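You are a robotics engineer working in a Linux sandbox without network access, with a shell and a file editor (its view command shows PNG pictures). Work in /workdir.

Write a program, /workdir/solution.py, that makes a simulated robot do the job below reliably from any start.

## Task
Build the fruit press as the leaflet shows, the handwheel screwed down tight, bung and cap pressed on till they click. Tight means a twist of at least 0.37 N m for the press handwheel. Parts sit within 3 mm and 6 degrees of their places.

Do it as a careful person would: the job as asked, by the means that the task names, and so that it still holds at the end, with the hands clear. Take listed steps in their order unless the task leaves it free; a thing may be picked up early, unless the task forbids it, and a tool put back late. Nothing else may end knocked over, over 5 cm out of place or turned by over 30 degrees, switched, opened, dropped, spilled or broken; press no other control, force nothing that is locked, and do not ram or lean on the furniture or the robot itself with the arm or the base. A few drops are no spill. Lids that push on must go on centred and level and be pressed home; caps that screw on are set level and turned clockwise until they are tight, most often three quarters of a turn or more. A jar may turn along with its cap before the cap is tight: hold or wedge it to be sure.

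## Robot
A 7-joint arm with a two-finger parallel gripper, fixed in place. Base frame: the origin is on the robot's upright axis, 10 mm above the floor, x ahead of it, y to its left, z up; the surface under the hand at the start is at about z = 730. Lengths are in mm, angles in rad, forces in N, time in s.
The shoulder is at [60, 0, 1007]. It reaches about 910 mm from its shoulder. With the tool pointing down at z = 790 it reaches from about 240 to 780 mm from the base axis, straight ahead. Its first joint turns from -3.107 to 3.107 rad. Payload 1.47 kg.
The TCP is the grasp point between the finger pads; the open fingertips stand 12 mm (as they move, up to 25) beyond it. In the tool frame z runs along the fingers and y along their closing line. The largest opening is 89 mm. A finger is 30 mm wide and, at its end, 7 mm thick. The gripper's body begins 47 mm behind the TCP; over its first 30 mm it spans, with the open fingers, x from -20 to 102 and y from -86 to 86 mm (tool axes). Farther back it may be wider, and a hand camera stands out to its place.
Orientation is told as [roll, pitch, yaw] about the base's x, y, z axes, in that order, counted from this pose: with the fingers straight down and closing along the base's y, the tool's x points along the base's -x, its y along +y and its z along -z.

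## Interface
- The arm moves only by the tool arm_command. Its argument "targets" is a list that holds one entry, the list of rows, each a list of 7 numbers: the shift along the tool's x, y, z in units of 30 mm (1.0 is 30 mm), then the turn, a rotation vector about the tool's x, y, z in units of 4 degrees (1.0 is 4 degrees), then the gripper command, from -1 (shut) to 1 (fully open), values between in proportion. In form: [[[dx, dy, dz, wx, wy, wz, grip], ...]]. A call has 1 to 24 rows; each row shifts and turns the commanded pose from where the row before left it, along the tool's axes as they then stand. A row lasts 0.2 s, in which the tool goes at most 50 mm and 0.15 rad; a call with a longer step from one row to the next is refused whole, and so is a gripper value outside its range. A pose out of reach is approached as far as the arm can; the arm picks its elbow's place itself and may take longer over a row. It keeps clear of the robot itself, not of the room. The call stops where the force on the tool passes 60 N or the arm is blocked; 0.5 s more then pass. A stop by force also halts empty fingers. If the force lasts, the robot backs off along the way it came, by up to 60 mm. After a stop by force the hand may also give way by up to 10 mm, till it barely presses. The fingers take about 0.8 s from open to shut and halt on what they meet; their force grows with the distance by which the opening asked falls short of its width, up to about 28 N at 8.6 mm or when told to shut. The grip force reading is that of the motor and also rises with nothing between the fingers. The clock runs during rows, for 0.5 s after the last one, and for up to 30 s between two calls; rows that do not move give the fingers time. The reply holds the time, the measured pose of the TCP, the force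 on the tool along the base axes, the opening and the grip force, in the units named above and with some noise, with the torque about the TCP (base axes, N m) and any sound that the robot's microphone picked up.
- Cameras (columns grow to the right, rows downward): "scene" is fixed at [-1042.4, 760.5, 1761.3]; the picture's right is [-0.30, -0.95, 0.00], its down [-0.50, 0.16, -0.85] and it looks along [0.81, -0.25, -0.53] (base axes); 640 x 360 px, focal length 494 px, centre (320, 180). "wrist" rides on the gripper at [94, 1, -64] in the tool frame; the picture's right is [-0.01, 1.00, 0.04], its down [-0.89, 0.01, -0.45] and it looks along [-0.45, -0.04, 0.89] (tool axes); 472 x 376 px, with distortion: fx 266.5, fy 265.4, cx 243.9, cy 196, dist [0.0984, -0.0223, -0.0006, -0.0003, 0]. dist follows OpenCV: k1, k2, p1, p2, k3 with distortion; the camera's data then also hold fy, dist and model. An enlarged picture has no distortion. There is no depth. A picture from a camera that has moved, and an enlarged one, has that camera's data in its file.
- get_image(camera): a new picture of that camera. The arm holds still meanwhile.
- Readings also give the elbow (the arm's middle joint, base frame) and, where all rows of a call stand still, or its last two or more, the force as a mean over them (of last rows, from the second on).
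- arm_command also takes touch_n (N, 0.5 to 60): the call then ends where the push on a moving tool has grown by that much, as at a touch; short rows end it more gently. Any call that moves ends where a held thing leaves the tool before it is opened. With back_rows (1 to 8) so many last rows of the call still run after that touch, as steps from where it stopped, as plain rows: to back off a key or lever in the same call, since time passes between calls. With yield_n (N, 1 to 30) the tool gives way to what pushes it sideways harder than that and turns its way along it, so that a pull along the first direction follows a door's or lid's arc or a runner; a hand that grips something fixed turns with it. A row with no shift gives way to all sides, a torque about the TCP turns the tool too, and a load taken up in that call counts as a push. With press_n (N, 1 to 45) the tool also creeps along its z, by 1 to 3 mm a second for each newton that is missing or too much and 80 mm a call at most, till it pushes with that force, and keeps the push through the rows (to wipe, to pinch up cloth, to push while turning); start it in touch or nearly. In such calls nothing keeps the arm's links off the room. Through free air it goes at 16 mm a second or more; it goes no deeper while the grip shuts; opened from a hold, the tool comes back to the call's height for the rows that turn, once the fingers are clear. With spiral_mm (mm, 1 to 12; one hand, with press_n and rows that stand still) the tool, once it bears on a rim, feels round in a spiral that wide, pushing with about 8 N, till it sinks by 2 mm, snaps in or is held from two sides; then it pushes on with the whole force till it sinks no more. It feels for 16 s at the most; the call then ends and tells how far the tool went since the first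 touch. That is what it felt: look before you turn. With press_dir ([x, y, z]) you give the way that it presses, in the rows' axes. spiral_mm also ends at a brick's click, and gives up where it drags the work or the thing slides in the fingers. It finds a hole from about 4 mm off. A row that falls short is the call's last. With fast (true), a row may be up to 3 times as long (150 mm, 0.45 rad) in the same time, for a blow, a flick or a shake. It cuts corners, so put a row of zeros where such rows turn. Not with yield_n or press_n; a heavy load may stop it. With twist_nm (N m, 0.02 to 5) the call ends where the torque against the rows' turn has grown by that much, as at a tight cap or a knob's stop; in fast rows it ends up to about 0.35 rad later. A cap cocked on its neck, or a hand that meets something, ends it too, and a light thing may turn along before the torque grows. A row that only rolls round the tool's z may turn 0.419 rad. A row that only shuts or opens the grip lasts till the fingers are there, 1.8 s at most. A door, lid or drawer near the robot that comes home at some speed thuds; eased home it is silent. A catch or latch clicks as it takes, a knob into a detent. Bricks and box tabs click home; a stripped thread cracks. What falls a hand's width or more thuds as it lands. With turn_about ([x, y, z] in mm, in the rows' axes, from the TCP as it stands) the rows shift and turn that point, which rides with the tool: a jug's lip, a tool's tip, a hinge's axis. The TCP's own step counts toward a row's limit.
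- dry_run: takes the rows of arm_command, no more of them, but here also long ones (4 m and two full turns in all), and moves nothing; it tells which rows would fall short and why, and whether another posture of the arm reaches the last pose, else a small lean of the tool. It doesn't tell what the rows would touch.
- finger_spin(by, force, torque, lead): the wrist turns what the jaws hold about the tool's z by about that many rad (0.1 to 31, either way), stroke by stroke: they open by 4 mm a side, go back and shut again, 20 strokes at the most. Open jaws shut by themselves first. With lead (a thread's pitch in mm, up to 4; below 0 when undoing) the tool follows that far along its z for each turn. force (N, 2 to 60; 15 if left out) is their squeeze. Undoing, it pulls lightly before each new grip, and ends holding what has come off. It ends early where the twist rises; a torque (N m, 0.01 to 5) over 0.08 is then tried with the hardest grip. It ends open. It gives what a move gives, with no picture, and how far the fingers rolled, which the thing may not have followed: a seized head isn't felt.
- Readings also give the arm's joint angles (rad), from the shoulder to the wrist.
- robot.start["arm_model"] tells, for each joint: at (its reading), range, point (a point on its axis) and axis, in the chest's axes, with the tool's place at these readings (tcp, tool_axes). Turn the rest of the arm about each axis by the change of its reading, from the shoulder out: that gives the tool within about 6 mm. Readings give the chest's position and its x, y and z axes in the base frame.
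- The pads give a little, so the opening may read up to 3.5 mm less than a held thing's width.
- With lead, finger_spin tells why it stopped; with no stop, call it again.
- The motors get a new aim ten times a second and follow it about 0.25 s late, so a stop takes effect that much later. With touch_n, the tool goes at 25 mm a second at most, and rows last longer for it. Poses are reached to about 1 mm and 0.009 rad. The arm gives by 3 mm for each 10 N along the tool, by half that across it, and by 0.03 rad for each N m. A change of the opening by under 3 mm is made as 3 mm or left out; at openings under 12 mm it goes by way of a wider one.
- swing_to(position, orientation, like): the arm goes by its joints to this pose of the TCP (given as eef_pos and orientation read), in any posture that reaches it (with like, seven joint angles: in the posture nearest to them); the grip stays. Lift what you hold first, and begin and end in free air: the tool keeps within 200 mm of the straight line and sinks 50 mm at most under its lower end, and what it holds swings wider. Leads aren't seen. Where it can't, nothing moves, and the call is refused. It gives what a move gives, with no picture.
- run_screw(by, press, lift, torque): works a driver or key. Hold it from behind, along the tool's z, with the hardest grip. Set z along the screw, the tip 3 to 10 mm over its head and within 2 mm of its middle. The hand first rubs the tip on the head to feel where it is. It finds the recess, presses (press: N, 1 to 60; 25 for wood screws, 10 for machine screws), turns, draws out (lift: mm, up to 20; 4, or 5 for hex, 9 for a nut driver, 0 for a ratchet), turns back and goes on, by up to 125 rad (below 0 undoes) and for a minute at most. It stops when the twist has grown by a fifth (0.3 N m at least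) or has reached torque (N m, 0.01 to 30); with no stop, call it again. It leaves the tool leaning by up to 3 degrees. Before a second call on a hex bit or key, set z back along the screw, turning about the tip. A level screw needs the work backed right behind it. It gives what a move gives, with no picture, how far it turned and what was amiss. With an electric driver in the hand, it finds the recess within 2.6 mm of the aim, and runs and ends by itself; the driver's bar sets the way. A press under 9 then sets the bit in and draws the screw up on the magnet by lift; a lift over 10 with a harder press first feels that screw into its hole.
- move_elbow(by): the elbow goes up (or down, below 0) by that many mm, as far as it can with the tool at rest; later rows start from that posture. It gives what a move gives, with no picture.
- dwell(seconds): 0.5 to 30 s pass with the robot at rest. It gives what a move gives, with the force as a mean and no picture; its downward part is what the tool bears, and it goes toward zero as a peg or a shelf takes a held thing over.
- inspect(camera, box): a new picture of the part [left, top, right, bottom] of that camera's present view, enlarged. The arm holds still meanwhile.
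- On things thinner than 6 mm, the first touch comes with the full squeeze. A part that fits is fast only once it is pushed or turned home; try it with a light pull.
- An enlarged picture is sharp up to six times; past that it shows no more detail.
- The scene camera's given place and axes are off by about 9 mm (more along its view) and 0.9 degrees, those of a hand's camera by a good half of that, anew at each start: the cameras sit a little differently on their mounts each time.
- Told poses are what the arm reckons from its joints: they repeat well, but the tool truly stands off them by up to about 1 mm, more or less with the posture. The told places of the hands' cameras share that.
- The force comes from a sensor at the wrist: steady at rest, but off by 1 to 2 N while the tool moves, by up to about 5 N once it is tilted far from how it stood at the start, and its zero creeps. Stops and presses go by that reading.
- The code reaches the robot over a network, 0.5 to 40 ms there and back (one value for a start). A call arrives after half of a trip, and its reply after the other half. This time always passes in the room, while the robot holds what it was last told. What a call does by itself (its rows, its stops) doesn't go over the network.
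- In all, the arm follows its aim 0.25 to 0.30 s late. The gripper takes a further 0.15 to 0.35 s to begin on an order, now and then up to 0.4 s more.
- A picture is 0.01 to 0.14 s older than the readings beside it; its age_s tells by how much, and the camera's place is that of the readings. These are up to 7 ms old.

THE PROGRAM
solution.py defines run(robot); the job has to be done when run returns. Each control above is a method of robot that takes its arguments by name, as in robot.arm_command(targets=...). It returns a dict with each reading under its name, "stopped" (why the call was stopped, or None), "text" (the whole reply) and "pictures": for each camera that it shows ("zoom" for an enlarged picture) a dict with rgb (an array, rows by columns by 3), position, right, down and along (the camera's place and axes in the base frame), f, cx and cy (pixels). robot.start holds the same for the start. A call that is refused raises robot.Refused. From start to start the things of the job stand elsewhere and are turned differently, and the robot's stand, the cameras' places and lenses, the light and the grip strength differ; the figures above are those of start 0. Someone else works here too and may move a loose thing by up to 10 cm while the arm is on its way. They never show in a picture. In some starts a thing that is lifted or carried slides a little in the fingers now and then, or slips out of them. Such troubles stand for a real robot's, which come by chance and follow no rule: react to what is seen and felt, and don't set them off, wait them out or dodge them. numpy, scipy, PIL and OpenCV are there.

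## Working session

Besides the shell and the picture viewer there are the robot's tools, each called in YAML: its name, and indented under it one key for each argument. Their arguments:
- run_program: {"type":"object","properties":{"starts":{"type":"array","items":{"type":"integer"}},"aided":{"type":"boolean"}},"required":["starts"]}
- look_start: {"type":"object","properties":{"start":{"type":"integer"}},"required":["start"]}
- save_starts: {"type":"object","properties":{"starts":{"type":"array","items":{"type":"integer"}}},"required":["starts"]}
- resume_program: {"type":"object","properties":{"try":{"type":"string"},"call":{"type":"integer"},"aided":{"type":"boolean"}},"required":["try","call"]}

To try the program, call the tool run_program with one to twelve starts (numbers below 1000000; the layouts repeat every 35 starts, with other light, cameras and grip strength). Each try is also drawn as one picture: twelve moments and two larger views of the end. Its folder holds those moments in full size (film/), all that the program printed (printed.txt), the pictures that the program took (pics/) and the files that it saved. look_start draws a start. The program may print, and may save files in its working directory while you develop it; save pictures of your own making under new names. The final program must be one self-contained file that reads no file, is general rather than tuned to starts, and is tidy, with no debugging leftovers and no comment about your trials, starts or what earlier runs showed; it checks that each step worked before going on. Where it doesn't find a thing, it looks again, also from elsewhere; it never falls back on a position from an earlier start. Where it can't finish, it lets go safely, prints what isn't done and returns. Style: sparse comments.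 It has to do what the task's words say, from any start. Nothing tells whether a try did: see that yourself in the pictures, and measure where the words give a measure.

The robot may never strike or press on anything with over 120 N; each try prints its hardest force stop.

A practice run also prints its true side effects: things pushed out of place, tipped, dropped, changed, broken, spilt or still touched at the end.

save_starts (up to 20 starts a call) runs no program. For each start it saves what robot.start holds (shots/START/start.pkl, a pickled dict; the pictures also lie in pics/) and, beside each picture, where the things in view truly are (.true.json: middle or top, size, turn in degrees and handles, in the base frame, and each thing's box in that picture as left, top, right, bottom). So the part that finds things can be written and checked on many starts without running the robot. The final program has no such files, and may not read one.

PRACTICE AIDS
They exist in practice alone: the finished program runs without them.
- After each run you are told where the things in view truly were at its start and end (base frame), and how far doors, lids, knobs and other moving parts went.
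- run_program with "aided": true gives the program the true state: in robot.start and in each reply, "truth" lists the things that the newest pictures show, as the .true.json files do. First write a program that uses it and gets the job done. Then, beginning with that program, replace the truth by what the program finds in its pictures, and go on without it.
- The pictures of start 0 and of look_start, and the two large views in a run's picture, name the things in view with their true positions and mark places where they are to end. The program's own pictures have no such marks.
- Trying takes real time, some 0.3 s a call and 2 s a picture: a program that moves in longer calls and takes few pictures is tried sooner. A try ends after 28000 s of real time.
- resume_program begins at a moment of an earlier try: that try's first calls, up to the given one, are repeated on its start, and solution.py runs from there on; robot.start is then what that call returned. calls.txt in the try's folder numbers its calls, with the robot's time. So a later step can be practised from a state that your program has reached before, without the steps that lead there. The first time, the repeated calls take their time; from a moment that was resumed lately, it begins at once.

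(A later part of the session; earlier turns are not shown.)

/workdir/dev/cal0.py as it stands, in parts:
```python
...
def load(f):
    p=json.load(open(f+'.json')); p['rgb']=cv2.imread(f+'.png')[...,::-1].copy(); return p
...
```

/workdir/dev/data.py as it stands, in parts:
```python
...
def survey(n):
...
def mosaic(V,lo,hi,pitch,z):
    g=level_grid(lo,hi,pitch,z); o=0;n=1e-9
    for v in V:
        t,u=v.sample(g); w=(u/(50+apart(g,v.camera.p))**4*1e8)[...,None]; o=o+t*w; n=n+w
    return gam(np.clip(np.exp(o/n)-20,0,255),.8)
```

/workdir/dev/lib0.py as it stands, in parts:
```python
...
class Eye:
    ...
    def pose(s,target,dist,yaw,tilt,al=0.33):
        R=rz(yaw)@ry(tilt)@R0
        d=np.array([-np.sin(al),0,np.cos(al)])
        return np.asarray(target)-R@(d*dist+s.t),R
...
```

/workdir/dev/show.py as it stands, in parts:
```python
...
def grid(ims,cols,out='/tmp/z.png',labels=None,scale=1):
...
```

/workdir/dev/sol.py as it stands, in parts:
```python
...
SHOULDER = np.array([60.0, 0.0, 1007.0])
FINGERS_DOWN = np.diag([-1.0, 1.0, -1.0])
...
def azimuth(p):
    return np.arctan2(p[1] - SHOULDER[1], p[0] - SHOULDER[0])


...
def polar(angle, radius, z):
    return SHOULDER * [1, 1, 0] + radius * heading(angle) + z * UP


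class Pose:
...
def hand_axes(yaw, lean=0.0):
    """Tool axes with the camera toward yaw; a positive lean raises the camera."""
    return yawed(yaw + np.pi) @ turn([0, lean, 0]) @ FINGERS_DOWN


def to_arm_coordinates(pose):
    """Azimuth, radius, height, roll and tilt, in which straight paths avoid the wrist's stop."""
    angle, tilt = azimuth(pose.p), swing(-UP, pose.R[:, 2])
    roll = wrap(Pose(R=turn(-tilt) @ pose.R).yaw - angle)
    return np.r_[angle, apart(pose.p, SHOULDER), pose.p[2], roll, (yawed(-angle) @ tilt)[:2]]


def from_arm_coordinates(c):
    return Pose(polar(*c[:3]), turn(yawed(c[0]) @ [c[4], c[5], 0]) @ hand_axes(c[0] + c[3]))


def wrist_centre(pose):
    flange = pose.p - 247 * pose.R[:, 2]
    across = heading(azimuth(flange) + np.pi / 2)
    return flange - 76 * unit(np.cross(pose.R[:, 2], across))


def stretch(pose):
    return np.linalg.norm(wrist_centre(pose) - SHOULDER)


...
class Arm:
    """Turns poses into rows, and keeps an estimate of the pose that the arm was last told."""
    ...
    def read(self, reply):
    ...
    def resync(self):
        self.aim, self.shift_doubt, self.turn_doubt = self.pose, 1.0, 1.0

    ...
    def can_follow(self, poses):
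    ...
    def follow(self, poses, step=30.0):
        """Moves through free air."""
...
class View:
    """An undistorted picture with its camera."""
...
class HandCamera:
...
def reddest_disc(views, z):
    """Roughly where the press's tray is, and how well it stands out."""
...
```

```bash
cd /workdir && cat dev/src/a_geom.py dev/src/b_arm.py dev/src/c_view.py dev/src/d_solids.py
```

```text
"""Builds the fruit press: bung, grid, staves, hoop, plate, blocks, thrust ring, handwheel, cap.

Lengths are in mm, angles in rad. The hand camera is calibrated on the table's grain, every
part is found by fitting its outline, and moves are checked against a model of the table top.
"""
import itertools

import cv2
import numpy as np
from scipy.optimize import least_squares
from scipy.spatial.transform import Rotation

UP = np.array([0.0, 0.0, 1.0])
SHOULDER = np.array([60.0, 0.0, 1007.0])
FINGERS_DOWN = np.diag([-1.0, 1.0, -1.0])
DEG = np.pi / 180
np.set_printoptions(suppress=True, linewidth=170, precision=1)  #dbg


class Trouble(Exception):
    """A step did not work."""


class Dropped(Trouble):
    """The held part left the fingers."""


def unit(v):
    return v / np.maximum(np.linalg.norm(v, axis=-1, keepdims=True), 1e-9)


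def wrap(angle):
    return (angle + np.pi) % (2 * np.pi) - np.pi


def heading(angle):
    return np.stack([np.cos(angle), np.sin(angle), np.zeros_like(angle, float)], -1)


def turn(vector):
    return cv2.Rodrigues(np.array(vector, float))[0]


def turn_vector(matrix):
    return Rotation.from_matrix(matrix).as_rotvec()


def yawed(angle):
    return turn([0, 0, angle])


def swing(a, b):
    """The shortest rotation vector that takes direction a to direction b."""
    axis = np.cross(a, b)
    return unit(axis) * np.arctan2(np.linalg.norm(axis), a @ b)


def azimuth(p):
    return np.arctan2(p[1] - SHOULDER[1], p[0] - SHOULDER[0])


def apart(a, b):
    return np.linalg.norm((a - b)[..., :2], axis=-1)


def polar(angle, radius, z):
    return SHOULDER * [1, 1, 0] + radius * heading(angle) + z * UP


class Pose:
    def __init__(self, p=(0, 0, 0), R=np.eye(3)):
        self.p, self.R = np.array(p, float), R

    def __matmul__(self, other):
        if isinstance(other, Pose):
            return Pose(self @ other.p, self.R @ other.R)
        return np.asarray(other) @ self.R.T + self.p

    def __add__(self, shift):
        return Pose(self.p + shift, self.R)

    def inv(self):
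        return Pose(-self.R.T @ self.p, self.R.T)

    @property
    def yaw(self):
        return np.arctan2(self.R[1, 0], self.R[0, 0])

    @property
    def tilt(self):
        return np.arccos(np.clip(self.R[2, 2], -1, 1))


def hand_axes(yaw, lean=0.0):
    """Tool axes with the camera toward yaw; a positive lean raises the camera."""
    return yawed(yaw + np.pi) @ turn([0, lean, 0]) @ FINGERS_DOWN


def to_arm_coordinates(pose):
    """Azimuth, radius, height, roll and tilt, in which straight paths avoid the wrist's stop."""
    angle, tilt = azimuth(pose.p), swing(-UP, pose.R[:, 2])
    roll = wrap(Pose(R=turn(-tilt) @ pose.R).yaw - angle)
    return np.r_[angle, apart(pose.p, SHOULDER), pose.p[2], roll, (yawed(-angle) @ tilt)[:2]]


def from_arm_coordinates(c):
    return Pose(polar(*c[:3]), turn(yawed(c[0]) @ [c[4], c[5], 0]) @ hand_axes(c[0] + c[3]))


def wrist_centre(pose):
    flange = pose.p - 247 * pose.R[:, 2]
    across = heading(azimuth(flange) + np.pi / 2)
    return flange - 76 * unit(np.cross(pose.R[:, 2], across))


def stretch(pose):
    return np.linalg.norm(wrist_centre(pose) - SHOULDER)


def in_reach(pose, limit=640):
    return (230 < stretch(pose) < limit and apart(wrist_centre(pose), SHOULDER) > 150
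            and abs(to_arm_coordinates(pose)[3]) < 2.55)
class Arm:
    """Turns poses into rows, and keeps an estimate of the pose that the arm was last told."""

    def __init__(self, robot):
        self.robot = robot
        self.grip = 1.0
        self.heard = ""
        self.read(robot.start)
        self.resync()

    def read(self, reply):
        self.reply = reply
        axes = Rotation.from_euler("xyz", reply["orientation"]).as_matrix() @ FINGERS_DOWN
        self.pose = Pose(reply["eef_pos"], axes)
        self.width = reply["width"]
        self.force = np.array(reply.get("mean force", reply["ft_force"]))
        self.heard += reply.get("heard") or ""
        if reply.get("heard"): print("   heard", reply["heard"], reply["t"])  #dbg
        return reply

    def resync(self):
        self.aim, self.shift_doubt, self.turn_doubt = self.pose, 1.0, 1.0

    def rows(self, poses, step, angle):
        rows, at = [], self.aim
        for pose in poses:
            shift, spin = pose.p - at.p, turn_vector(at.R.T @ pose.R)
            n = int(max(np.linalg.norm(shift) / step, np.linalg.norm(spin) / angle)) + 1
            for k in range(n):
                along = (at.R @ turn(spin * k / n)).T @ shift / n
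                rows.append(np.r_[along / 30, spin / n / (4 * DEG), self.grip].tolist())
            at = pose
        return rows

    def can_follow(self, poses):
        picks = np.unique(np.linspace(0, len(poses) - 1, 24).round().astype(int))
        try:
            reply = self.robot.dry_run(targets=[self.rows([poses[k] for k in picks], 4000, 7)])
        except self.robot.Refused:
            return False
        if "would fall short" in reply["text"]: print("   dry", reply["text"][:170])  #dbg
        return "would fall short" not in reply["text"]

    def send(self, rows, **options):
        """Runs rows and returns why they stopped, if they did."""
        for k in range(0, len(rows), 24):
            reply = self.read(self.robot.arm_command(targets=[rows[k:k + 24]], **options))
            why = reply["stopped"]
            if why and "left the tool" in why:
                self.resync()
                raise Dropped("it slipped out of the fingers")
            if why or "out of reach" in reply["text"]:
                return why or "out of reach"
        return None

    def follow(self, poses, step=30.0):
        """Moves through free air."""
        way = np.linalg.norm(poses[-1].p - self.aim.p)
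        why = self.send(self.rows(poses, step, 0.14))
        if why:
            self.resync()
            raise Trouble(why)
        goal = poses[-1]
        self.shift_doubt += self.turn_doubt * (way / 150) ** 2 + 0.02
        self.turn_doubt += 0.01
        if np.linalg.norm(self.pose.p - goal.p) > 2.5:
            self.shift_doubt += 5
        self.shift_doubt /= 1 + self.shift_doubt
        self.turn_doubt /= 1 + self.turn_doubt
        self.aim = Pose(goal.p + self.shift_doubt * (self.pose.p - goal.p),
                        turn(self.turn_doubt * turn_vector(self.pose.R @ goal.R.T)) @ goal.R)

    def feel(self, shift, force, step=4.9):
        """Moves straight until the push grows by force; tells whether it touched."""
        start, way = self.aim, unit(shift)
        why = self.send(self.rows([start + shift], step, 1), touch_n=force)
        self.aim = start + (way * ((self.pose.p - start.p) @ way) if why else shift)
        if why and "as much as was asked" not in why:
            self.resync()
            raise Trouble(why)
        return bool(why)

    def press(self, force, rows=4, **options):
        """Pushes straight down with that force."""
        down = (self.aim.R.T @ -UP).tolist()
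        self.send([[0] * 6 + [self.grip]] * rows, press_n=force, press_dir=down, **options)
        self.resync()

    def jaws(self, opening):
        self.grip = float(np.clip(opening / 44.5 - 1, -1, 1))
        self.read(self.robot.arm_command(targets=[[[0] * 6 + [self.grip]]]))

    def rest(self):
        self.read(self.robot.dwell(seconds=0.5))
def camera_pose(picture):
    u, _, v = np.linalg.svd(np.array([picture["right"], picture["down"], picture["along"]]).T)
    return Pose(picture["position"], u @ v)


class View:
    """An undistorted picture with its camera."""

    def __init__(self, picture, correction):
        self.rgb = picture["rgb"]
        self.f, self.centre = picture["f"], np.array([picture["cx"], picture["cy"]]) - 0.5
        self.told = camera_pose(picture)
        self.camera = self.told @ correction
        self.tone = np.log(cv2.GaussianBlur(self.rgb.astype(np.float32), (0, 0), 0.8) + 20)
        self.clear = np.zeros(self.rgb.shape[:2], np.uint8)
        self.clear[2:-2, 2:-2] = 1

    def project(self, points):
        c = (points - self.camera.p) @ self.camera.R
        return c[..., :2] / np.maximum(c[..., 2:], 1.0) * self.f + self.centre

    def at_pixels(self, uv):
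        """Log colours at a 2-D array of pixels, and where these are usable."""
        uv = uv.astype(np.float32)
        return (cv2.remap(self.tone, uv, None, cv2.INTER_LINEAR, borderMode=cv2.BORDER_REPLICATE),
                cv2.remap(self.clear, uv, None, cv2.INTER_NEAREST) > 0)

    def sample(self, points):
        return self.at_pixels(self.project(points))

    def hide(self, corners):
        outline = cv2.convexHull(self.project(corners).clip(-2e4, 2e4).astype(np.int32))
        cv2.fillConvexPoly(self.clear, outline, 0)


class HandCamera:
    def __init__(self, arm):
        self.arm = arm
        self.lens = arm.robot.start["pictures"]["wrist"]
        self.told_mount = arm.pose.inv() @ camera_pose(self.lens)
        self.correction = Pose()

    @property
    def mount(self):
        return self.told_mount @ self.correction

    def standpoint(self, target, distance, roll, slant=0.0):
        """The tool pose that shows target clear of the fingers, slant away from straight down."""
        axes = hand_axes(azimuth(target) + roll, 0.3 + slant)
        ray = np.array([-np.sin(0.3), 0, np.cos(0.3)])
        return Pose(target - axes @ (self.mount.p + distance * ray), axes)

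    def take(self, box=(0, 0, 1, 1)):
        height, width = self.lens["rgb"].shape[:2]
        box = (np.clip(box, 0, 1) * [width, height, width, height]).round().astype(int).tolist()
        picture = self.arm.robot.inspect(camera="wrist", box=box)["pictures"]["zoom"]
        view = View(picture, self.correction)
        view.tool = view.told @ self.told_mount.inv()
        for solid in finger_solids(self.arm.width):
            view.hide(view.tool @ solid.corners(1.0 if self.correction.p.any() else 7.0))
        return view

    def zoom(self, target, radius):
        c = (self.arm.pose @ self.mount).inv() @ target
        size = np.array(self.lens["rgb"].shape[1::-1])
        depth = max(c[2], 30.0)
        half = max(self.lens["f"] * radius * np.linalg.norm(c) / depth ** 2, 31)
        middle = c[:2] / depth * self.lens["f"] + [self.lens["cx"], self.lens["cy"]]
        middle = np.clip(middle, 20, size - 20)
        return self.take(np.r_[(middle - half) / size, (middle + half) / size])


def level_grid(low, high, pitch, z):
    x, y = np.meshgrid(np.arange(low[0], high[0], pitch), np.arange(low[1], high[1], pitch))
    return np.dstack([x, y, np.full_like(x, z)])


def blur(image, sigma):
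    return cv2.GaussianBlur(image, (0, 0), sigma)


def grain_matches(views, centre, z, search):
    """Pairs of camera rays that show the same patch of the table."""
    pitch, half = 1.3, 12
    reach = half + search
    grid = level_grid(centre - 340, centre + 340, pitch, z)
    grains = []
    for view in views:
        tone, usable = view.sample(grid)
        band = blur(tone.mean(2), 0.6) - blur(tone.mean(2), 3)
        usable = cv2.erode(usable.astype(np.uint8), np.ones((2 * half + 3,) * 2, np.uint8))
        usable = np.pad(usable[reach:-reach, reach:-reach], reach)
        grains.append((band / np.sqrt(blur(band * band, 4) + 1e-4), usable))
    matches = []
    for i, (a, usable) in enumerate(grains):
        spots = cv2.goodFeaturesToTrack(a, 90, 0.05, 18, mask=usable, blockSize=15)
        for x, y in [] if spots is None else spots[:, 0].astype(int):
            patch = a[y - half:y + half + 1, x - half:x + half + 1]
            for j, (b, seen) in enumerate(grains):
                if i == j or not seen[y, x]:
                    continue
                window = b[y - reach:y + reach + 1, x - reach:x + reach + 1]
                score = cv2.matchTemplate(window, patch, cv2.TM_CCOEFF_NORMED)
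                _, best, _, (u, v) = cv2.minMaxLoc(score)
                if best < 0.65 or min(u, v) == 0 or max(u, v) == 2 * search:
                    continue
                before, after = score[[v, v - 1], [u - 1, u]], score[[v, v + 1], [u + 1, u]]
                peak = [u, v] + (after - before) / (4 * best - 2 * (after + before) + 1e-9)
                other = grid[y, x] + pitch * np.r_[peak - search, 0]
                matches.append([i, j, *(views[i].camera.inv() @ grid[y, x]), *(views[j].camera.inv() @ other)])
    return np.array(matches)


def calibrate(views, centre, z):
    """The camera's true seat on the hand and the table's height, from overlapping views."""
    told_p, told_R = np.array([v.told.p for v in views]), np.array([v.told.R for v in views])
    x = guess = np.r_[np.zeros(6), z]
    spread = np.array([5, 5, 5, 0.01, 0.01, 0.01, 20])

    def gaps(x):
        places, axes = told_p + told_R @ x[:3], told_R @ turn(x[3:6])
        hits, heights = [], 0
        for side in (0, 1):
            k = matches[:, side].astype(int)
            rays = np.einsum("nij,nj->ni", axes[k], matches[:, 2 + 3 * side:5 + 3 * side])
            hits.append(places[k, :2] + rays[:, :2] * (x[6] - places[k, 2:]) / rays[:, 2:])
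            heights = heights + places[k, 2:] - x[6]
        return np.r_[((hits[0] - hits[1]) * 800 / heights).ravel(), (x - guess) / spread]

    for search, tolerances in ((22, (6, 1.5)), (6, (0.8,)), (3, (0.4,))):
        matches = grain_matches(views, centre, x[6], search)
        if len(matches) < 60:
            raise Trouble("the table shows too little to calibrate the camera")
        for tolerance in tolerances:
            x = least_squares(gaps, x, loss="cauchy", f_scale=tolerance, x_scale=spread).x
        correction = Pose(x[:3], turn(x[3:6]))
        for view in views:
            view.camera = view.told @ correction
    print("cal", len(matches), x * [1, 1, 1, 1e3, 1e3, 1e3, 1], round(np.median(abs(gaps(x))), 2))  #dbg
    return correction, x[6]


def redness(tone):
    return tone[..., 0] - tone[..., 1]


def reddest_disc(views, z):
    """Roughly where the press's tray is, and how well it stands out."""
    grid = level_grid([-300, -950], [1000, 950], 5.0, z)
    total, count = 0, 1e-3
    for view in views:
        tone, usable = view.sample(grid)
        if usable.any():
            red = redness(tone) - np.median(redness(tone)[usable])
            total, count = total + usable * red.clip(0, 0.7), count + usable
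    disc = cv2.getStructuringElement(cv2.MORPH_ELLIPSE, (43, 43)).astype(float)
    score = cv2.filter2D(total / count, -1, disc / disc.sum())
    score[abs(apart(grid, SHOULDER) - 550) > 300] = 0
    _, best, _, (x, y) = cv2.minMaxLoc(score)
    return grid[y, x], best
class Box:
    def __init__(self, low, high):
        self.middle = (np.array(low, float) + high) / 2
        self.half = abs(self.middle - low)

    def corners(self, grow=0.0):
        return self.middle + (self.half + grow) * list(itertools.product((-1, 1), repeat=3))


def fingertip(opening):
    """How far the fingertips stand beyond the TCP."""
    return float(np.interp(opening, [25, 50, 70, 89], [25.5, 23.3, 19.3, 12.9]))


def finger_solids(opening):
    tip, y = fingertip(opening), opening / 2
    parts = ((15, y, y + 7, tip - 18, tip), (16, y, y + 13, tip - 62, tip - 15),
             (17, y * 0.7, y + 26, tip - 75, tip - 42))
    return [Box([-x, side * y0, z0], [x, side * y1, z1]) for x, y0, y1, z0, z1 in parts for side in (-1, 1)]
```

```bash
cd /workdir && cat dev/e10.py dev/data.py dev/show.py dev/build.py; ls runs | head -80
```

```text
def run(robot):
    arm=Arm(robot); cam=HandCamera(arm)
    def go(pose):
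        a,b=to_arm_coordinates(arm.aim),to_arm_coordinates(pose)
        n=int(max(abs(b-a)/[.06,35,35,.1,.1,.1]))+1
        P=[from_arm_coordinates(a+(b-a)*t) for t in np.linspace(0,1,n+1)[1:]]
        if not arm.can_follow(P): print('skip',stretch(pose)); return False
        arm.follow(P,45); return True
    c,sc=reddest_disc([View(robot.start['pictures']['scene'],Pose())],785)
    go(arm.aim+UP*max(0,1080-arm.aim.p[2]))
    for roll,slant in ((2.2,0),(1.1,.35),(0,0),(0,.5),(-1.1,.35),(-2.2,0),(-1.5,-.35)):
        pose=cam.standpoint(c,380,roll,slant)
        while stretch(pose)>630: pose=pose+heading(azimuth(pose.p))*-10
        if go(pose): cam.take(); cam.zoom(c,125)
    for k in range(-6,7):
        az=azimuth(c)+k*14*DEG
        if go(Pose(polar(az,540,1140),hand_axes(az-np.pi/2,.2))): cam.take((0,0,.55,.55)); cam.take((.45,0,1,.55))
import sys,json,glob,pickle,time,os
sys.path.insert(0,'/workdir/dev')
os.system('python3 /workdir/dev/build.py lib')
from sol import *
from show import grid,gam
def loadpic(f):
    p=json.load(open(f[:-4]+'.json')); p['rgb']=cv2.imread(f)[...,::-1].copy(); return p
def truth(i):
    T={}
    for c in ('scene','wrist'):
        for t in json.load(open(f'/workdir/shots/{i%35}/pics/000_{c}.true.json'))['things']: T[(t['name'],tuple(t['centre']))]=t
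    return list(T.values())
def runviews(run,width=89):
    n=int(run.split('start')[-1]); s=pickle.load(open(f'/workdir/shots/{n}/start.pkl','rb'))
    class R: start=s
    cam=HandCamera(Arm(R)); V=[]
    for f in sorted(glob.glob(run+'/pics/*zoom.png')):
        v=View(loadpic(f),Pose()); v.tool=v.told@cam.told_mount.inv(); v.name=f.split('/')[-1][:3]
        for so in finger_solids(width): v.hide(v.tool@so.corners(7))
        V.append(v)
    return V,s
def survey(n):
    run=sorted(glob.glob(f'/workdir/runs/01[5-9]_start{n}'))[-1]; V,s=runviews(run); V=[v for v in V]
    k=sum(1 for v in V if v.f<1.3*s['pictures']['wrist']['f']); wide,zoom,tiles=V[0:2*k:2],V[1:2*k:2],V[2*k:]
    c,_=reddest_disc([View(s['pictures']['scene'],Pose())],785)
    if not os.path.exists(run+'/cal.pkl'):
        co,z=calibrate(wide+tiles,c,740.); pickle.dump((co.p,co.R,z),open(run+'/cal.pkl','wb'))
    p,R,z=pickle.load(open(run+'/cal.pkl','rb'))
    for v in V: v.camera=v.told@Pose(p,R)
    return wide,zoom,tiles,c,z
def mosaic(V,lo,hi,pitch,z):
    g=level_grid(lo,hi,pitch,z); o=0;n=1e-9
    for v in V:
        t,u=v.sample(g); w=(u/(50+apart(g,v.camera.p))**4*1e8)[...,None]; o=o+t*w; n=n+w
    return gam(np.clip(np.exp(o/n)-20,0,255),.8)
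import sys,pickle,numpy as np,cv2
def grid(ims,cols,out='/tmp/z.png',labels=None,scale=1):
    if scale!=1: ims=[cv2.resize(i,None,fx=scale,fy=scale,interpolation=cv2.INTER_AREA if scale<1 else cv2.INTER_CUBIC) for i in ims]
    H=max(i.shape[0] for i in ims);W=max(i.shape[1] for i in ims)
    o=np.zeros((H*((len(ims)+cols-1)//cols),W*cols,3),np.uint8)
    for k,i in enumerate(ims):
        i=np.ascontiguousarray(i if i.ndim==3 else np.dstack([i]*3)).astype(np.uint8)
        if labels: cv2.putText(i,str(labels[k]),(2,12),0,0.45,(0,255,0),1)
        o[H*(k//cols):H*(k//cols)+i.shape[0],W*(k%cols):W*(k%cols)+i.shape[1]]=i
    cv2.imwrite(out,o[...,::-1])
def gam(i,g=0.6): return (255*(i/255.)**g).astype(np.uint8)
if __name__=='__main__':
    P=pickle.load(open(sys.argv[1]+'/pics.pkl','rb'))
    if len(sys.argv)==2: print([(i,p['tag']) for i,p in enumerate(P)])
    else:
        ids=[int(x) for x in sys.argv[3:]]
        grid([gam(P[i]['rgb'],0.75) for i in ids],int(sys.argv[2]),labels=ids)
import sys,glob,re
final='final' in sys.argv
extra=[a for a in sys.argv[1:] if a.endswith('.py')]
s='\n\n'.join(open(f).read().rstrip()+'\n' for f in sorted(glob.glob('/workdir/dev/src/*.py'))+extra)
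if final: s=''.join(l for l in s.splitlines(True) if '#dbg' not in l)
open('/workdir/dev/sol.py' if 'lib' in sys.argv else '/workdir/solution.py','w').write(s)
003_start1
005_start1
006_start1
007_start1
008_start1
009_start1
010_start1
011_start1
012_start1
013_start1
014_start1
015_start0
015_start2
016_start1
016_start10
016_start11
016_start12
016_start3
016_start4
016_start5
016_start6
016_start7
016_start8
016_start9
017_start13
017_start14
017_start15
017_start16
017_start17
017_start18
017_start19
017_start20
017_start21
017_start22
017_start23
018_start24
018_start25
018_start26
018_start27
018_start28
018_start29
018_start30
018_start31
018_start32
018_start33
018_start34
```

```bash
cd /workdir && cat dev/lib0.py | head -80; cat dev/lib1.py | head -150
```

```text
import numpy as np, cv2, pickle, time, os
from scipy.spatial.transform import Rotation as Rot
R0=np.diag([-1.,1.,-1.])
def rz(a): return Rot.from_euler('z',a).as_matrix()
def ry(a): return Rot.from_euler('y',a).as_matrix()
def rx(a): return Rot.from_euler('x',a).as_matrix()
class Arm:
    def __init__(s,robot):
        s.r=robot; s.grip=1.0; s.take(robot.start); s.log=[]
    def take(s,r):
        s.last=r
        if 'eef_pos' in r:
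            s.p=np.array(r['eef_pos']); s.R=Rot.from_euler('xyz',r['orientation']).as_matrix()@R0
        return r
    def rows(s,p,R,step=45,turn=0.14):
        d=np.asarray(p,float)-s.p; w=Rot.from_matrix(s.R.T@R).as_rotvec()
        n=int(max(1,np.ceil(np.linalg.norm(d)/step),np.ceil(np.linalg.norm(w)/turn)))
        out=[];Rc=s.R
        for i in range(n):
            out.append([*(Rc.T@d/n/30),*(np.degrees(w)/n/4),s.grip]); Rc=Rc@Rot.from_rotvec(w/n).as_matrix()
        return [[float(x) for x in r] for r in out]
    def go(s,p,R=None,step=45,**k):
        rows=s.rows(p,s.R if R is None else R,step)
        for i in range(0,len(rows),24):
            r=s.take(s.r.arm_command(targets=[rows[i:i+24]],**k))
            if r['stopped']: print('STOP',r['stopped']);break
        return r
def camR(p): return np.array([p['right'],p['down'],p['along']]).T
class Eye:
    def __init__(s,a):
        s.a=a; w=a.r.start['pictures']['wrist']; s.w=w
        s.t=a.R.T@(w['position']-a.p); s.Rc=a.R.T@camR(w); s.pics=[]
    def pose(s,target,dist,yaw,tilt,al=0.33):
        R=rz(yaw)@ry(tilt)@R0
        d=np.array([-np.sin(al),0,np.cos(al)])
        return np.asarray(target)-R@(d*dist+s.t),R
    def shot(s,target,rad,tag=''):
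        a=s.a; c=(a.R@s.Rc).T@(np.asarray(target)-a.p-a.R@s.t)
        u=s.w['f']*c[0]/c[2]+s.w['cx']; v=s.w['f']*c[1]/c[2]+s.w['cy']; h=s.w['f']*rad/c[2]
        box=[max(0,u-h),max(0,v-h),min(472,u+h),min(376,v+h)]
        p=a.r.inspect(camera='wrist',box=[int(round(b)) for b in box])['pictures']['zoom']
        p.update(tag=tag,p=a.p,R=a.R); s.pics.append(p); return p
    def full(s,tag=''):
        p=s.a.r.get_image(camera='wrist')['pictures']['wrist']
        p.update(tag=tag,p=s.a.p,R=s.a.R); s.pics.append(p); return p
    def scene(s,target,rad,tag=''):
        a=s.a; w=a.r.start['pictures']['scene']; c=camR(w).T@(np.asarray(target)-w['position'])
        u=w['f']*c[0]/c[2]+w['cx']; v=w['f']*c[1]/c[2]+w['cy']; h=w['f']*rad/c[2]
        box=[max(0,u-h),max(0,v-h),min(640,u+h),min(360,v+h)]
        p=a.r.inspect(camera='scene',box=[int(round(b)) for b in box])['pictures']['zoom']
        p.update(tag=tag,p=a.p,R=a.R); s.pics.append(p); return p
    def save(s): pickle.dump(s.pics,open('pics.pkl','wb'))
np.set_printoptions(suppress=True,linewidth=150,precision=1)
def wrap(a): return (a+np.pi)%(2*np.pi)-np.pi
def tool(yaw,lean=0): return rz(yaw)@ry(lean)@R0
def split(p,R):
    z=R[:,2]; ax=np.cross([0,0,-1.],z); n=np.linalg.norm(ax); t=ax/n*np.arctan2(n,-z[2]) if n>1e-9 else ax
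    Y=Rot.from_rotvec(-t).as_matrix()@R@R0; az=np.arctan2(p[1],p[0]-60)
    return np.r_[az,np.hypot(p[0]-60,p[1]),p[2],wrap(np.arctan2(Y[1,0],Y[0,0])-az-np.pi),(rz(-az)@t)[:2]]
def join(c):
    return np.array([60+c[1]*np.cos(c[0]),c[1]*np.sin(c[0]),c[2]]),Rot.from_rotvec(rz(c[0])@[c[4],c[5],0]).as_matrix()@rz(c[3]+c[0]+np.pi)@R0
Z=np.array([0,0,1.])
class Arm2(Arm):
    def __init__(s,robot):
        super().__init__(robot); s.cp,s.cR=s.p.copy(),s.R.copy()
    def follow(s,poses,step=40,say=None,**k):
        rows=[]
        for p,R in poses:
            s.p,s.R=s.cp,s.cR; rows+=s.rows(p,R,step); s.cp,s.cR=np.array(p,float),R
        for i in range(0,len(rows),24):
            r=s.take(s.r.arm_command(targets=[rows[i:i+24]],**k))
            if r['stopped']: break
        g=1 if r['stopped'] or 'press_n' in k or np.linalg.norm(s.p-s.cp)>2.5 else .25
        s.cp=s.cp+g*(s.p-s.cp); s.cR=Rot.from_rotvec(g*Rot.from_matrix(s.R@s.cR.T).as_rotvec()).as_matrix()@s.cR
        if say or r['stopped']: s.say(say)
        return r
    def say(s,t):
        r=s.last; known={'text','t','eef_pos','orientation','ft_force','moment','width','grasp_force','joint angles','elbow',"joints allow a turn about the tool's z of",'chest position','chest axes','pictures','truth'}
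        print(t,r.get('eef_pos'),'F',r.get('ft_force'),'M',r.get('moment'),'w',r.get('width'),{k:(v[:60] if k=='stopped' else v) for k,v in r.items() if k not in known and v is not None and not k.startswith('stopped ') and k!='mean force'})
    def to(s,p,R=None,**k): return s.follow([(p,s.cR if R is None else R)],**k)
    def fly(s,p,R,z):
        a,b=split(s.cp,s.cR),split(p,R); a2,b2=a.copy(),b.copy(); a2[2]=max(z,a[2]); b2[2]=max(z,b[2])
        for c in (a2,b2): c[1]=min(c[1],620)
        n=int(max(abs(b2-a2)/[.07,40,40,.1,.1,.1]))+1
        return s.follow([join(a2+(b2-a2)*t) for t in np.linspace(0,1,n+1)]+[(p,R)])
    def jaws(s,w,say=None):
        s.grip=float(np.clip(w/44.5-1,-1,1)); r=s.take(s.r.arm_command(targets=[[[0,0,0,0,0,0,s.grip]]*2]))
        if say: s.say(say)
    def exact(s,p,R,tip=np.zeros(3),tol=.3):
        s.to(p,R)
        for i in range(5):
            e=p+R@tip-s.p-s.R@tip
            if np.linalg.norm(e[:2])<tol: break
            s.to(s.cp+e*[.7,.7,0])
        return p+R@tip-s.p-s.R@tip
ZT=748.1;S=1.022;B=np.array([609.5,-34.3,ZT]);BY=np.radians(170.76)
def u(a): return np.array([np.cos(a),np.sin(a),0])

def tipz(w): return np.interp(w,[25,50,70,89],[25.5,23.3,19.3,12.9])
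def corner(w,lean,depth):
    R=tool(0,lean); return np.array([-15*np.clip(lean/.5,-1,1),0,tipz(w)])+R.T@Z*depth
```

```bash
cd /workdir && cat > /tmp/a.py <<'E'
import sys; sys.path.insert(0,'/workdir/dev')
from data import *
wide,zoom,tiles,c,z=survey(0)
m=mosaic(wide+tiles,[-100,-750],[900,750],1.0,z+10)
grid([np.rot90(m.transpose(1,0,2),2)],1)
for n in range(35):
    s=pickle.load(open(f'/workdir/shots/{n}/start.pkl','rb'))
    print(n,s['joint angles'],s['eef_pos'],s['orientation'])
print(s['arm_model']); print(s.keys())
E
python3 /tmp/a.py
```

```text
0 [1.161, -0.555, -0.656, 2.196, -0.335, 1.412, -2.505] [399.8, 110.0, 1049.6] [-0.002, -0.002, 0.0]
1 [-0.618, 0.026, -0.063, 1.862, 0.003, 1.25, 2.463] [438.4, -305.2, 1018.3] [0.0, -0.002, -0.002]
2 [1.442, -0.307, 0.005, 1.93, 0.0, 1.52, -1.695] [107.4, 380.0, 1114.5] [-0.001, 0.0, 0.0]
3 [0.747, 0.038, 0.028, 1.662, -0.002, 1.442, -2.363] [410.2, 342.5, 1083.5] [0.0, 0.0, -0.003]
4 [1.641, -0.534, -1.283, 1.885, -0.517, 1.442, -2.665] [515.2, 27.6, 1043.0] [-0.002, -0.002, -0.001]
5 [1.285, -0.724, -0.667, 2.171, -0.422, 1.578, -2.393] [372.9, 95.2, 1080.3] [0.0, 0.0, 0.0]
6 [-1.012, -0.497, -0.026, 2.325, -0.014, 1.314, 2.108] [227.3, -288.5, 1030.4] [0.0, 0.0, 0.002]
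7 [1.62, -0.349, -0.003, 2.009, 0.0, 1.482, -1.525] [42.9, 372.6, 1100.2] [-0.002, 0.002, 0.0]
8 [1.728, -0.051, 0.003, 1.859, 0.0, 1.333, -1.41] [-14.1, 458.5, 1050.2] [0.0, 0.0, 0.0]
9 [1.3, -0.888, -1.0, 2.112, -0.714, 1.6, -2.644] [438.1, -60.9, 1037.7] [0.002, -0.005, -0.002]
10 [0.845, -0.209, 0.021, 2.087, 0.003, 1.262, -2.278] [329.8, 317.2, 1028.0] [0.0, -0.002, -0.002]
11 [-1.436, -0.314, -0.007, 2.087, -0.002, 1.367, 1.698] [108.3, -383.8, 1062.2] [-0.002, 0.0, 0.0]
12 [1.401, -0.379, 0.002, 2.293, 0.002, 1.229, -1.74] [120.3, 359.7, 1009.3] [-0.002, 0.002, 0.002]
13 [-0.784, -0.269, 0.387, 2.11, 0.105, 1.281, 2.704] [441.9, -137.6, 1032.1] [0.0, 0.0, 0.0]
14 [1.321, -0.848, -0.794, 2.229, -0.564, 1.585, -2.417] [388.6, 45.9, 1050.9] [-0.002, 0.002, -0.001]
15 [-0.822, -0.562, 0.002, 2.414, 0.002, 1.29, 2.32] [274.8, -230.3, 1015.9] [0.0, 0.0, 0.002]
16 [-0.771, -0.218, 0.358, 2.042, 0.08, 1.307, 2.702] [449.8, -152.4, 1041.5] [0.002, 0.002, -0.003]
17 [0.984, -0.185, 0.002, 2.086, 0.0, 1.241, -2.157] [293.9, 352.5, 1019.9] [0.0, 0.0, 0.0]
18 [1.134, -0.607, -0.581, 2.339, -0.33, 1.342, -2.426] [368.7, 129.8, 1019.7] [-0.002, -0.001, 0.003]
19 [1.698, -0.51, -1.255, 1.946, -0.49, 1.389, -2.564] [501.7, 81.5, 1029.8] [0.0, -0.002, 0.002]
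20 [1.372, -0.787, -0.737, 2.046, -0.503, 1.716, -2.419] [387.3, 56.3, 1110.9] [0.0, 0.0, 0.0]
21 [-0.745, -0.265, 0.415, 2.18, 0.113, 1.208, 2.759] [448.1, -113.8, 1005.8] [0.002, 0.0, -0.002]
22 [0.555, -0.058, 0.005, 1.751, 0.0, 1.45, -2.581] [450.1, 244.8, 1091.1] [0.0, 0.0, 0.0]
23 [1.133, -0.613, -0.583, 2.297, -0.328, 1.384, -2.44] [372.0, 123.8, 1034.8] [0.001, -0.002, 0.0]
24 [-1.353, -0.176, -0.007, 1.888, -0.002, 1.429, 1.784] [149.2, -416.6, 1086.4] [0.0, 0.0, 0.0]
25 [1.103, -0.133, 0.005, 1.792, 0.0, 1.482, -2.035] [255.3, 391.3, 1104.6] [0.0, 0.0, 0.0]
26 [1.531, -0.681, -0.958, 2.063, -0.543, 1.524, -2.419] [438.8, 85.9, 1056.7] [-0.002, 0.0, 0.002]
27 [1.504, -0.668, -1.058, 2.009, -0.572, 1.511, -2.548] [468.4, 36.7, 1051.2] [0.0, 0.0, -0.002]
28 [0.586, 0.023, 0.056, 1.862, -0.002, 1.257, -2.498] [448.6, 290.1, 1019.8] [0.0, 0.0, 0.0]
29 [-0.778, -0.131, 0.279, 1.96, 0.038, 1.307, 2.632] [452.6, -203.8, 1042.8] [0.0, 0.0, 0.0]
30 [1.23, -0.346, 0.044, 2.119, 0.016, 1.368, -1.873] [167.2, 361.5, 1060.4] [0.0, 0.002, -0.002]
31 [1.546, -0.14, 0.023, 2.039, 0.003, 1.243, -1.574] [60.1, 436.1, 1020.5] [0.0, 0.0, 0.002]
32 [1.201, -0.609, -0.583, 2.061, -0.319, 1.606, -2.449] [374.7, 113.2, 1111.0] [0.0, 0.0, -0.002]
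33 [-1.045, -0.171, -0.024, 2.096, -0.003, 1.218, 2.075] [263.9, -373.9, 1011.5] [0.002, 0.0, -0.002]
34 [-1.295, -0.14, -0.012, 2.023, -0.002, 1.258, 1.838] [173.7, -421.7, 1026.5] [0.0, 0.0, -0.002]
{'at': [-1.29486, -0.14015, -0.01134, 2.02266, -0.00175, 1.25908, 1.83818], 'range': [[-3.05433, 3.05433], [-2.02458, 2.05949], [-3.05433, 3.05433], [-0.05236, 3.15905], [-3.05433, 3.05433], [-1.65806, 3.10669], [-3.05433, 3.05433]], 'point': [[60.0, 0.0, 0.0], [60.0, 0.0, 0.0], [48.9, 39.4, 290.1], [62.4, -10.8, 297.5], [153.9, -348.4, 266.2], [153.9, -348.4, 266.2], [173.8, -421.7, 169.2]], 'axis': [[0.0, 0.0, 1.0], [0.9622, 0.2724, 0.0], [-0.0381, 0.1344, 0.9902], [0.9652, 0.2615, 0.0016], [0.2494, -0.9186, -0.3067], [0.9651, 0.262, -0.0001], [-0.0001, 0.0, -1.0]], 'slides': [False, False, False, False, False, False, False], 'tcp': [173.8, -421.7, 19.4], 'tool_axes': [[-1.0, 0.0022, 0.0001], [0.0022, 1.0, 0.0], [-0.0001, 0.0, -1.0]]}
dict_keys(['stopped', 'text', 't', 'eef_pos', 'orientation', 'ft_force', 'moment', 'width', 'grasp_force', 'joint angles', 'elbow', 'chest position', 'chest axes', 'pictures', 'arm_model'])
```

View /tmp/z.png

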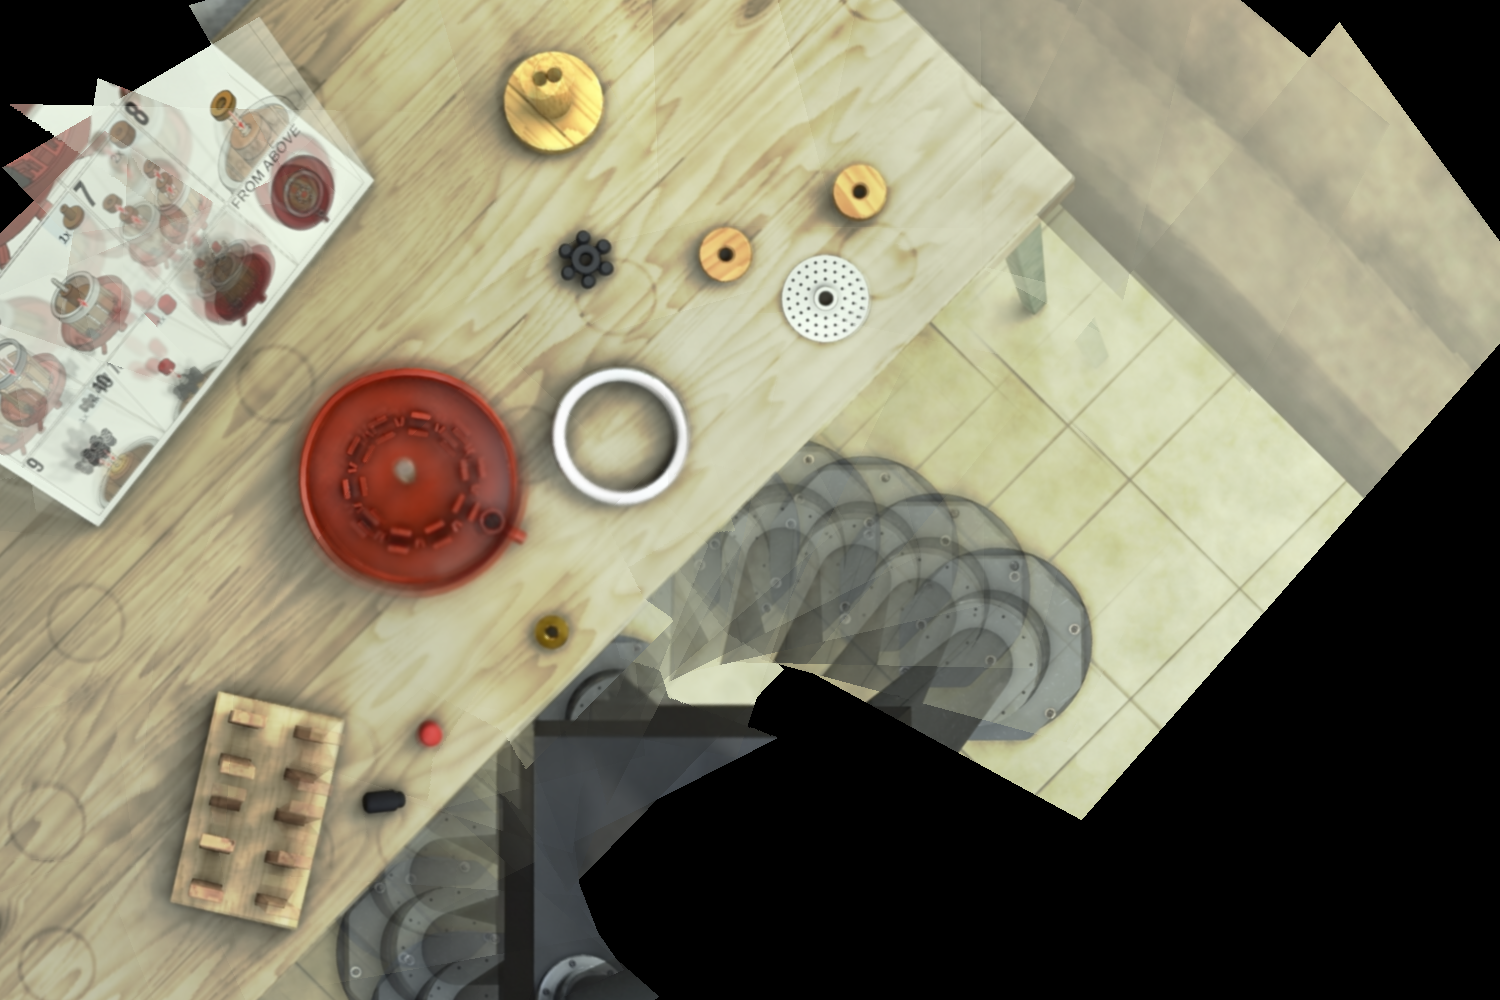

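View /workdir/start0/pics/000_scene.png

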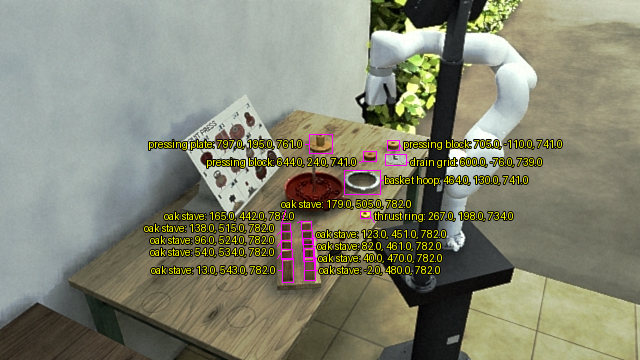

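```bash
cd /workdir && cat > dev/e11.py <<'E'
def natural(pose):
    w=wrist_centre(pose)-SHOULDER; d=min(np.linalg.norm(w),648); a,b=297.7,351.2
    j2=np.arctan2(np.hypot(*w[:2]),w[2])-np.arccos((a*a+d*d-b*b)/(2*a*d))-0.177
    j4=np.pi-np.arccos((a*a+b*b-d*d)/(2*a*b))+0.177+0.2225
    c=to_arm_coordinates(pose)
    return [float(x) for x in (np.arctan2(w[1],w[0]),j2,0,j4,0,np.pi-j2-j4+c[5],-c[3])]
def run(robot):
    np.set_printoptions(precision=2)
    arm=Arm(robot); cam=HandCamera(arm)
    print(arm.reply['joint angles'],np.array(natural(arm.pose)))
    def go(pose):
        a,b=to_arm_coordinates(arm.aim),to_arm_coordinates(pose)
        n=int(max(abs(b-a)/[.06,35,35,.1,.1,.1]))+1
        P=[from_arm_coordinates(a+(b-a)*t) for t in np.linspace(0,1,n+1)[1:]]
        if not arm.can_follow(P): print('skip',stretch(pose)); return False
        arm.follow(P,45); print('go',arm.reply['t'],np.array(arm.reply['joint angles'])); return True
    def sw(pose):
        e=Rotation.from_matrix(pose.R@FINGERS_DOWN).as_euler('xyz')
        try:
            r=arm.read(robot.swing_to(position=pose.p.tolist(),orientation=e.tolist(),like=natural(pose))); arm.resync()
            print('sw',r['t'],np.array(r['joint angles']),arm.pose.p-pose.p,r['stopped'])
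        except robot.Refused as e: print('refused',str(e)[:200])
    c,sc=reddest_disc([View(robot.start['pictures']['scene'],Pose())],785); az=azimuth(c)
    P=lambda a,r,z,roll,lean: Pose(polar(az+a,r,z),hand_axes(az+a+roll,lean))
    sw(P(0,500,1100,0,0))
    go(P(1,500,1100,0,0)); go(P(-1,500,1100,0,0)); go(P(0,500,1100,0,0))
    for k in range(2):
        go(P(.7,600,1050,1.5,.44)); go(P(0,450,1050,-1.5,.44))
    sw(P(0,450,1050,-1.5,.44)); sw(P(1.3,600,1050,1.5,.44)); sw(P(-1.3,600,1050,-1.5,.44));sw(P(0,300,1050,2.8,0));sw(P(0,300,1050,-2.8,0))
E
python3 dev/build.py dev/e11.py
```

```text
(no output)
```

run_program:
  starts: [9]

```text
start 9: the program ran to its end; ended at 72 s after 25 calls; force stops 0; side effects: none; picture: runs/019_start9/film.png
truly, at the start (base frame, mm): oak stave middle [472.0, 423.0, 796.0], turned 166.0 degrees; oak stave middle [462.0, 383.0, 796.0], turned 166.0 degrees; oak stave middle [452.0, 343.0, 796.0], turned 166.0 degrees; oak stave middle [442.0, 302.0, 796.0], turned 166.0 degrees; oak stave middle [433.0, 262.0, 796.0], turned 166.0 degrees; oak stave middle [533.0, 409.0, 796.0], turned 166.0 degrees; oak stave middle [523.0, 368.0, 796.0], turned 168.0 degrees; oak stave middle [514.0, 328.0, 796.0], turned 166.0 degrees; oak stave middle [504.0, 287.0, 796.0], turned 166.0 degrees; oak stave middle [494.0, 247.0, 796.0], turned 166.0 degrees; basket hoop middle [485.0, -270.0, 755.0], turned -82.0 degrees; drain grid middle [424.0, -466.0, 753.0], turned 151.0 degrees; pressing plate middle [692.0, -169.0, 775.0], turned -141.0 degrees; pressing block middle [761.0, -332.0, 755.0], turned -87.0 degrees; pressing block middle [631.0, -511.0, 755.0], turned 160.0 degrees; thrust ring middle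 [410.0, 76.0, 749.0], turned 66.0 degrees
truly, at the end (base frame, mm): oak stave middle [472.0, 423.0, 796.0], turned 166.0 degrees; oak stave middle [462.0, 383.0, 796.0], turned 166.0 degrees; oak stave middle [452.0, 343.0, 796.0], turned 166.0 degrees; oak stave middle [442.0, 302.0, 796.0], turned 166.0 degrees; oak stave middle [433.0, 262.0, 796.0], turned 166.0 degrees; oak stave middle [533.0, 409.0, 796.0], turned 166.0 degrees; oak stave middle [523.0, 368.0, 796.0], turned 168.0 degrees; oak stave middle [514.0, 328.0, 796.0], turned 166.0 degrees; oak stave middle [504.0, 287.0, 796.0], turned 166.0 degrees; oak stave middle [494.0, 247.0, 796.0], turned 166.0 degrees; basket hoop middle [485.0, -270.0, 755.0], turned -82.0 degrees; pressing plate middle [692.0, -169.0, 775.0], turned -141.0 degrees; pressing block middle [761.0, -332.0, 755.0], turned -87.0 degrees; pressing block middle [631.0, -511.0, 755.0], turned 160.0 degrees; thrust ring middle [410.0, 76.0, 749.0], turned 66.0 degrees; press handwheel middle [658.0, -335.0, 754.0], turned 155.0 degrees
[1.3, -0.888, -1.0, 2.112, -0.714, 1.6, -2.644] [-0.16 -0.33  0.    2.17  0.    1.3   2.98]
sw 3.7 [ 0.31  0.08 -0.18  1.56  0.02  1.49 -0.01] [-0.17 -0.32  0.5 ] None
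go 7.7 [ 0.82  0.09  0.35  1.56 -0.03  1.5   0.02]
go 15.7 [-0.31  0.11 -0.59  1.56  0.06  1.5  -0.05]
go 19.6 [ 0.22  0.09 -0.08  1.56  0.01  1.5  -0.01]
go 26.8 [ 0.45  0.47  0.31  1.25  0.3   1.47 -1.64]
go 34.0 [ 0.42 -0.08 -0.06  1.94 -0.45  1.38  1.83]
go 41.3 [ 0.48  0.47  0.27  1.25  0.33  1.47 -1.65]
go 48.5 [ 0.45 -0.08 -0.09  1.94 -0.45  1.37  1.84]
sw 49.7 [ 0.13 -0.08  0.22  1.94 -0.42  1.37  1.81] [-0.38  0.42  0.  ] None
sw 54.4 [ 1.14  0.46  0.18  1.25  0.36  1.48 -1.67] [0.23 0.37 0.3 ] None
sw 59.4 [-0.76  0.47 -0.33  1.26 -0.29  1.46  1.64] [-0.44  0.18  0.6 ] None
sw 65.0 [ 0.19 -0.62 -0.03  2.35 -0.02  1.41 -2.78] [-0.02 -0.45  0.1 ] None
sw 72.0 [ 0.09 -0.62  0.04  2.35  0.02  1.41  2.77] [ 0.18 -0.15  0.  ] None
```

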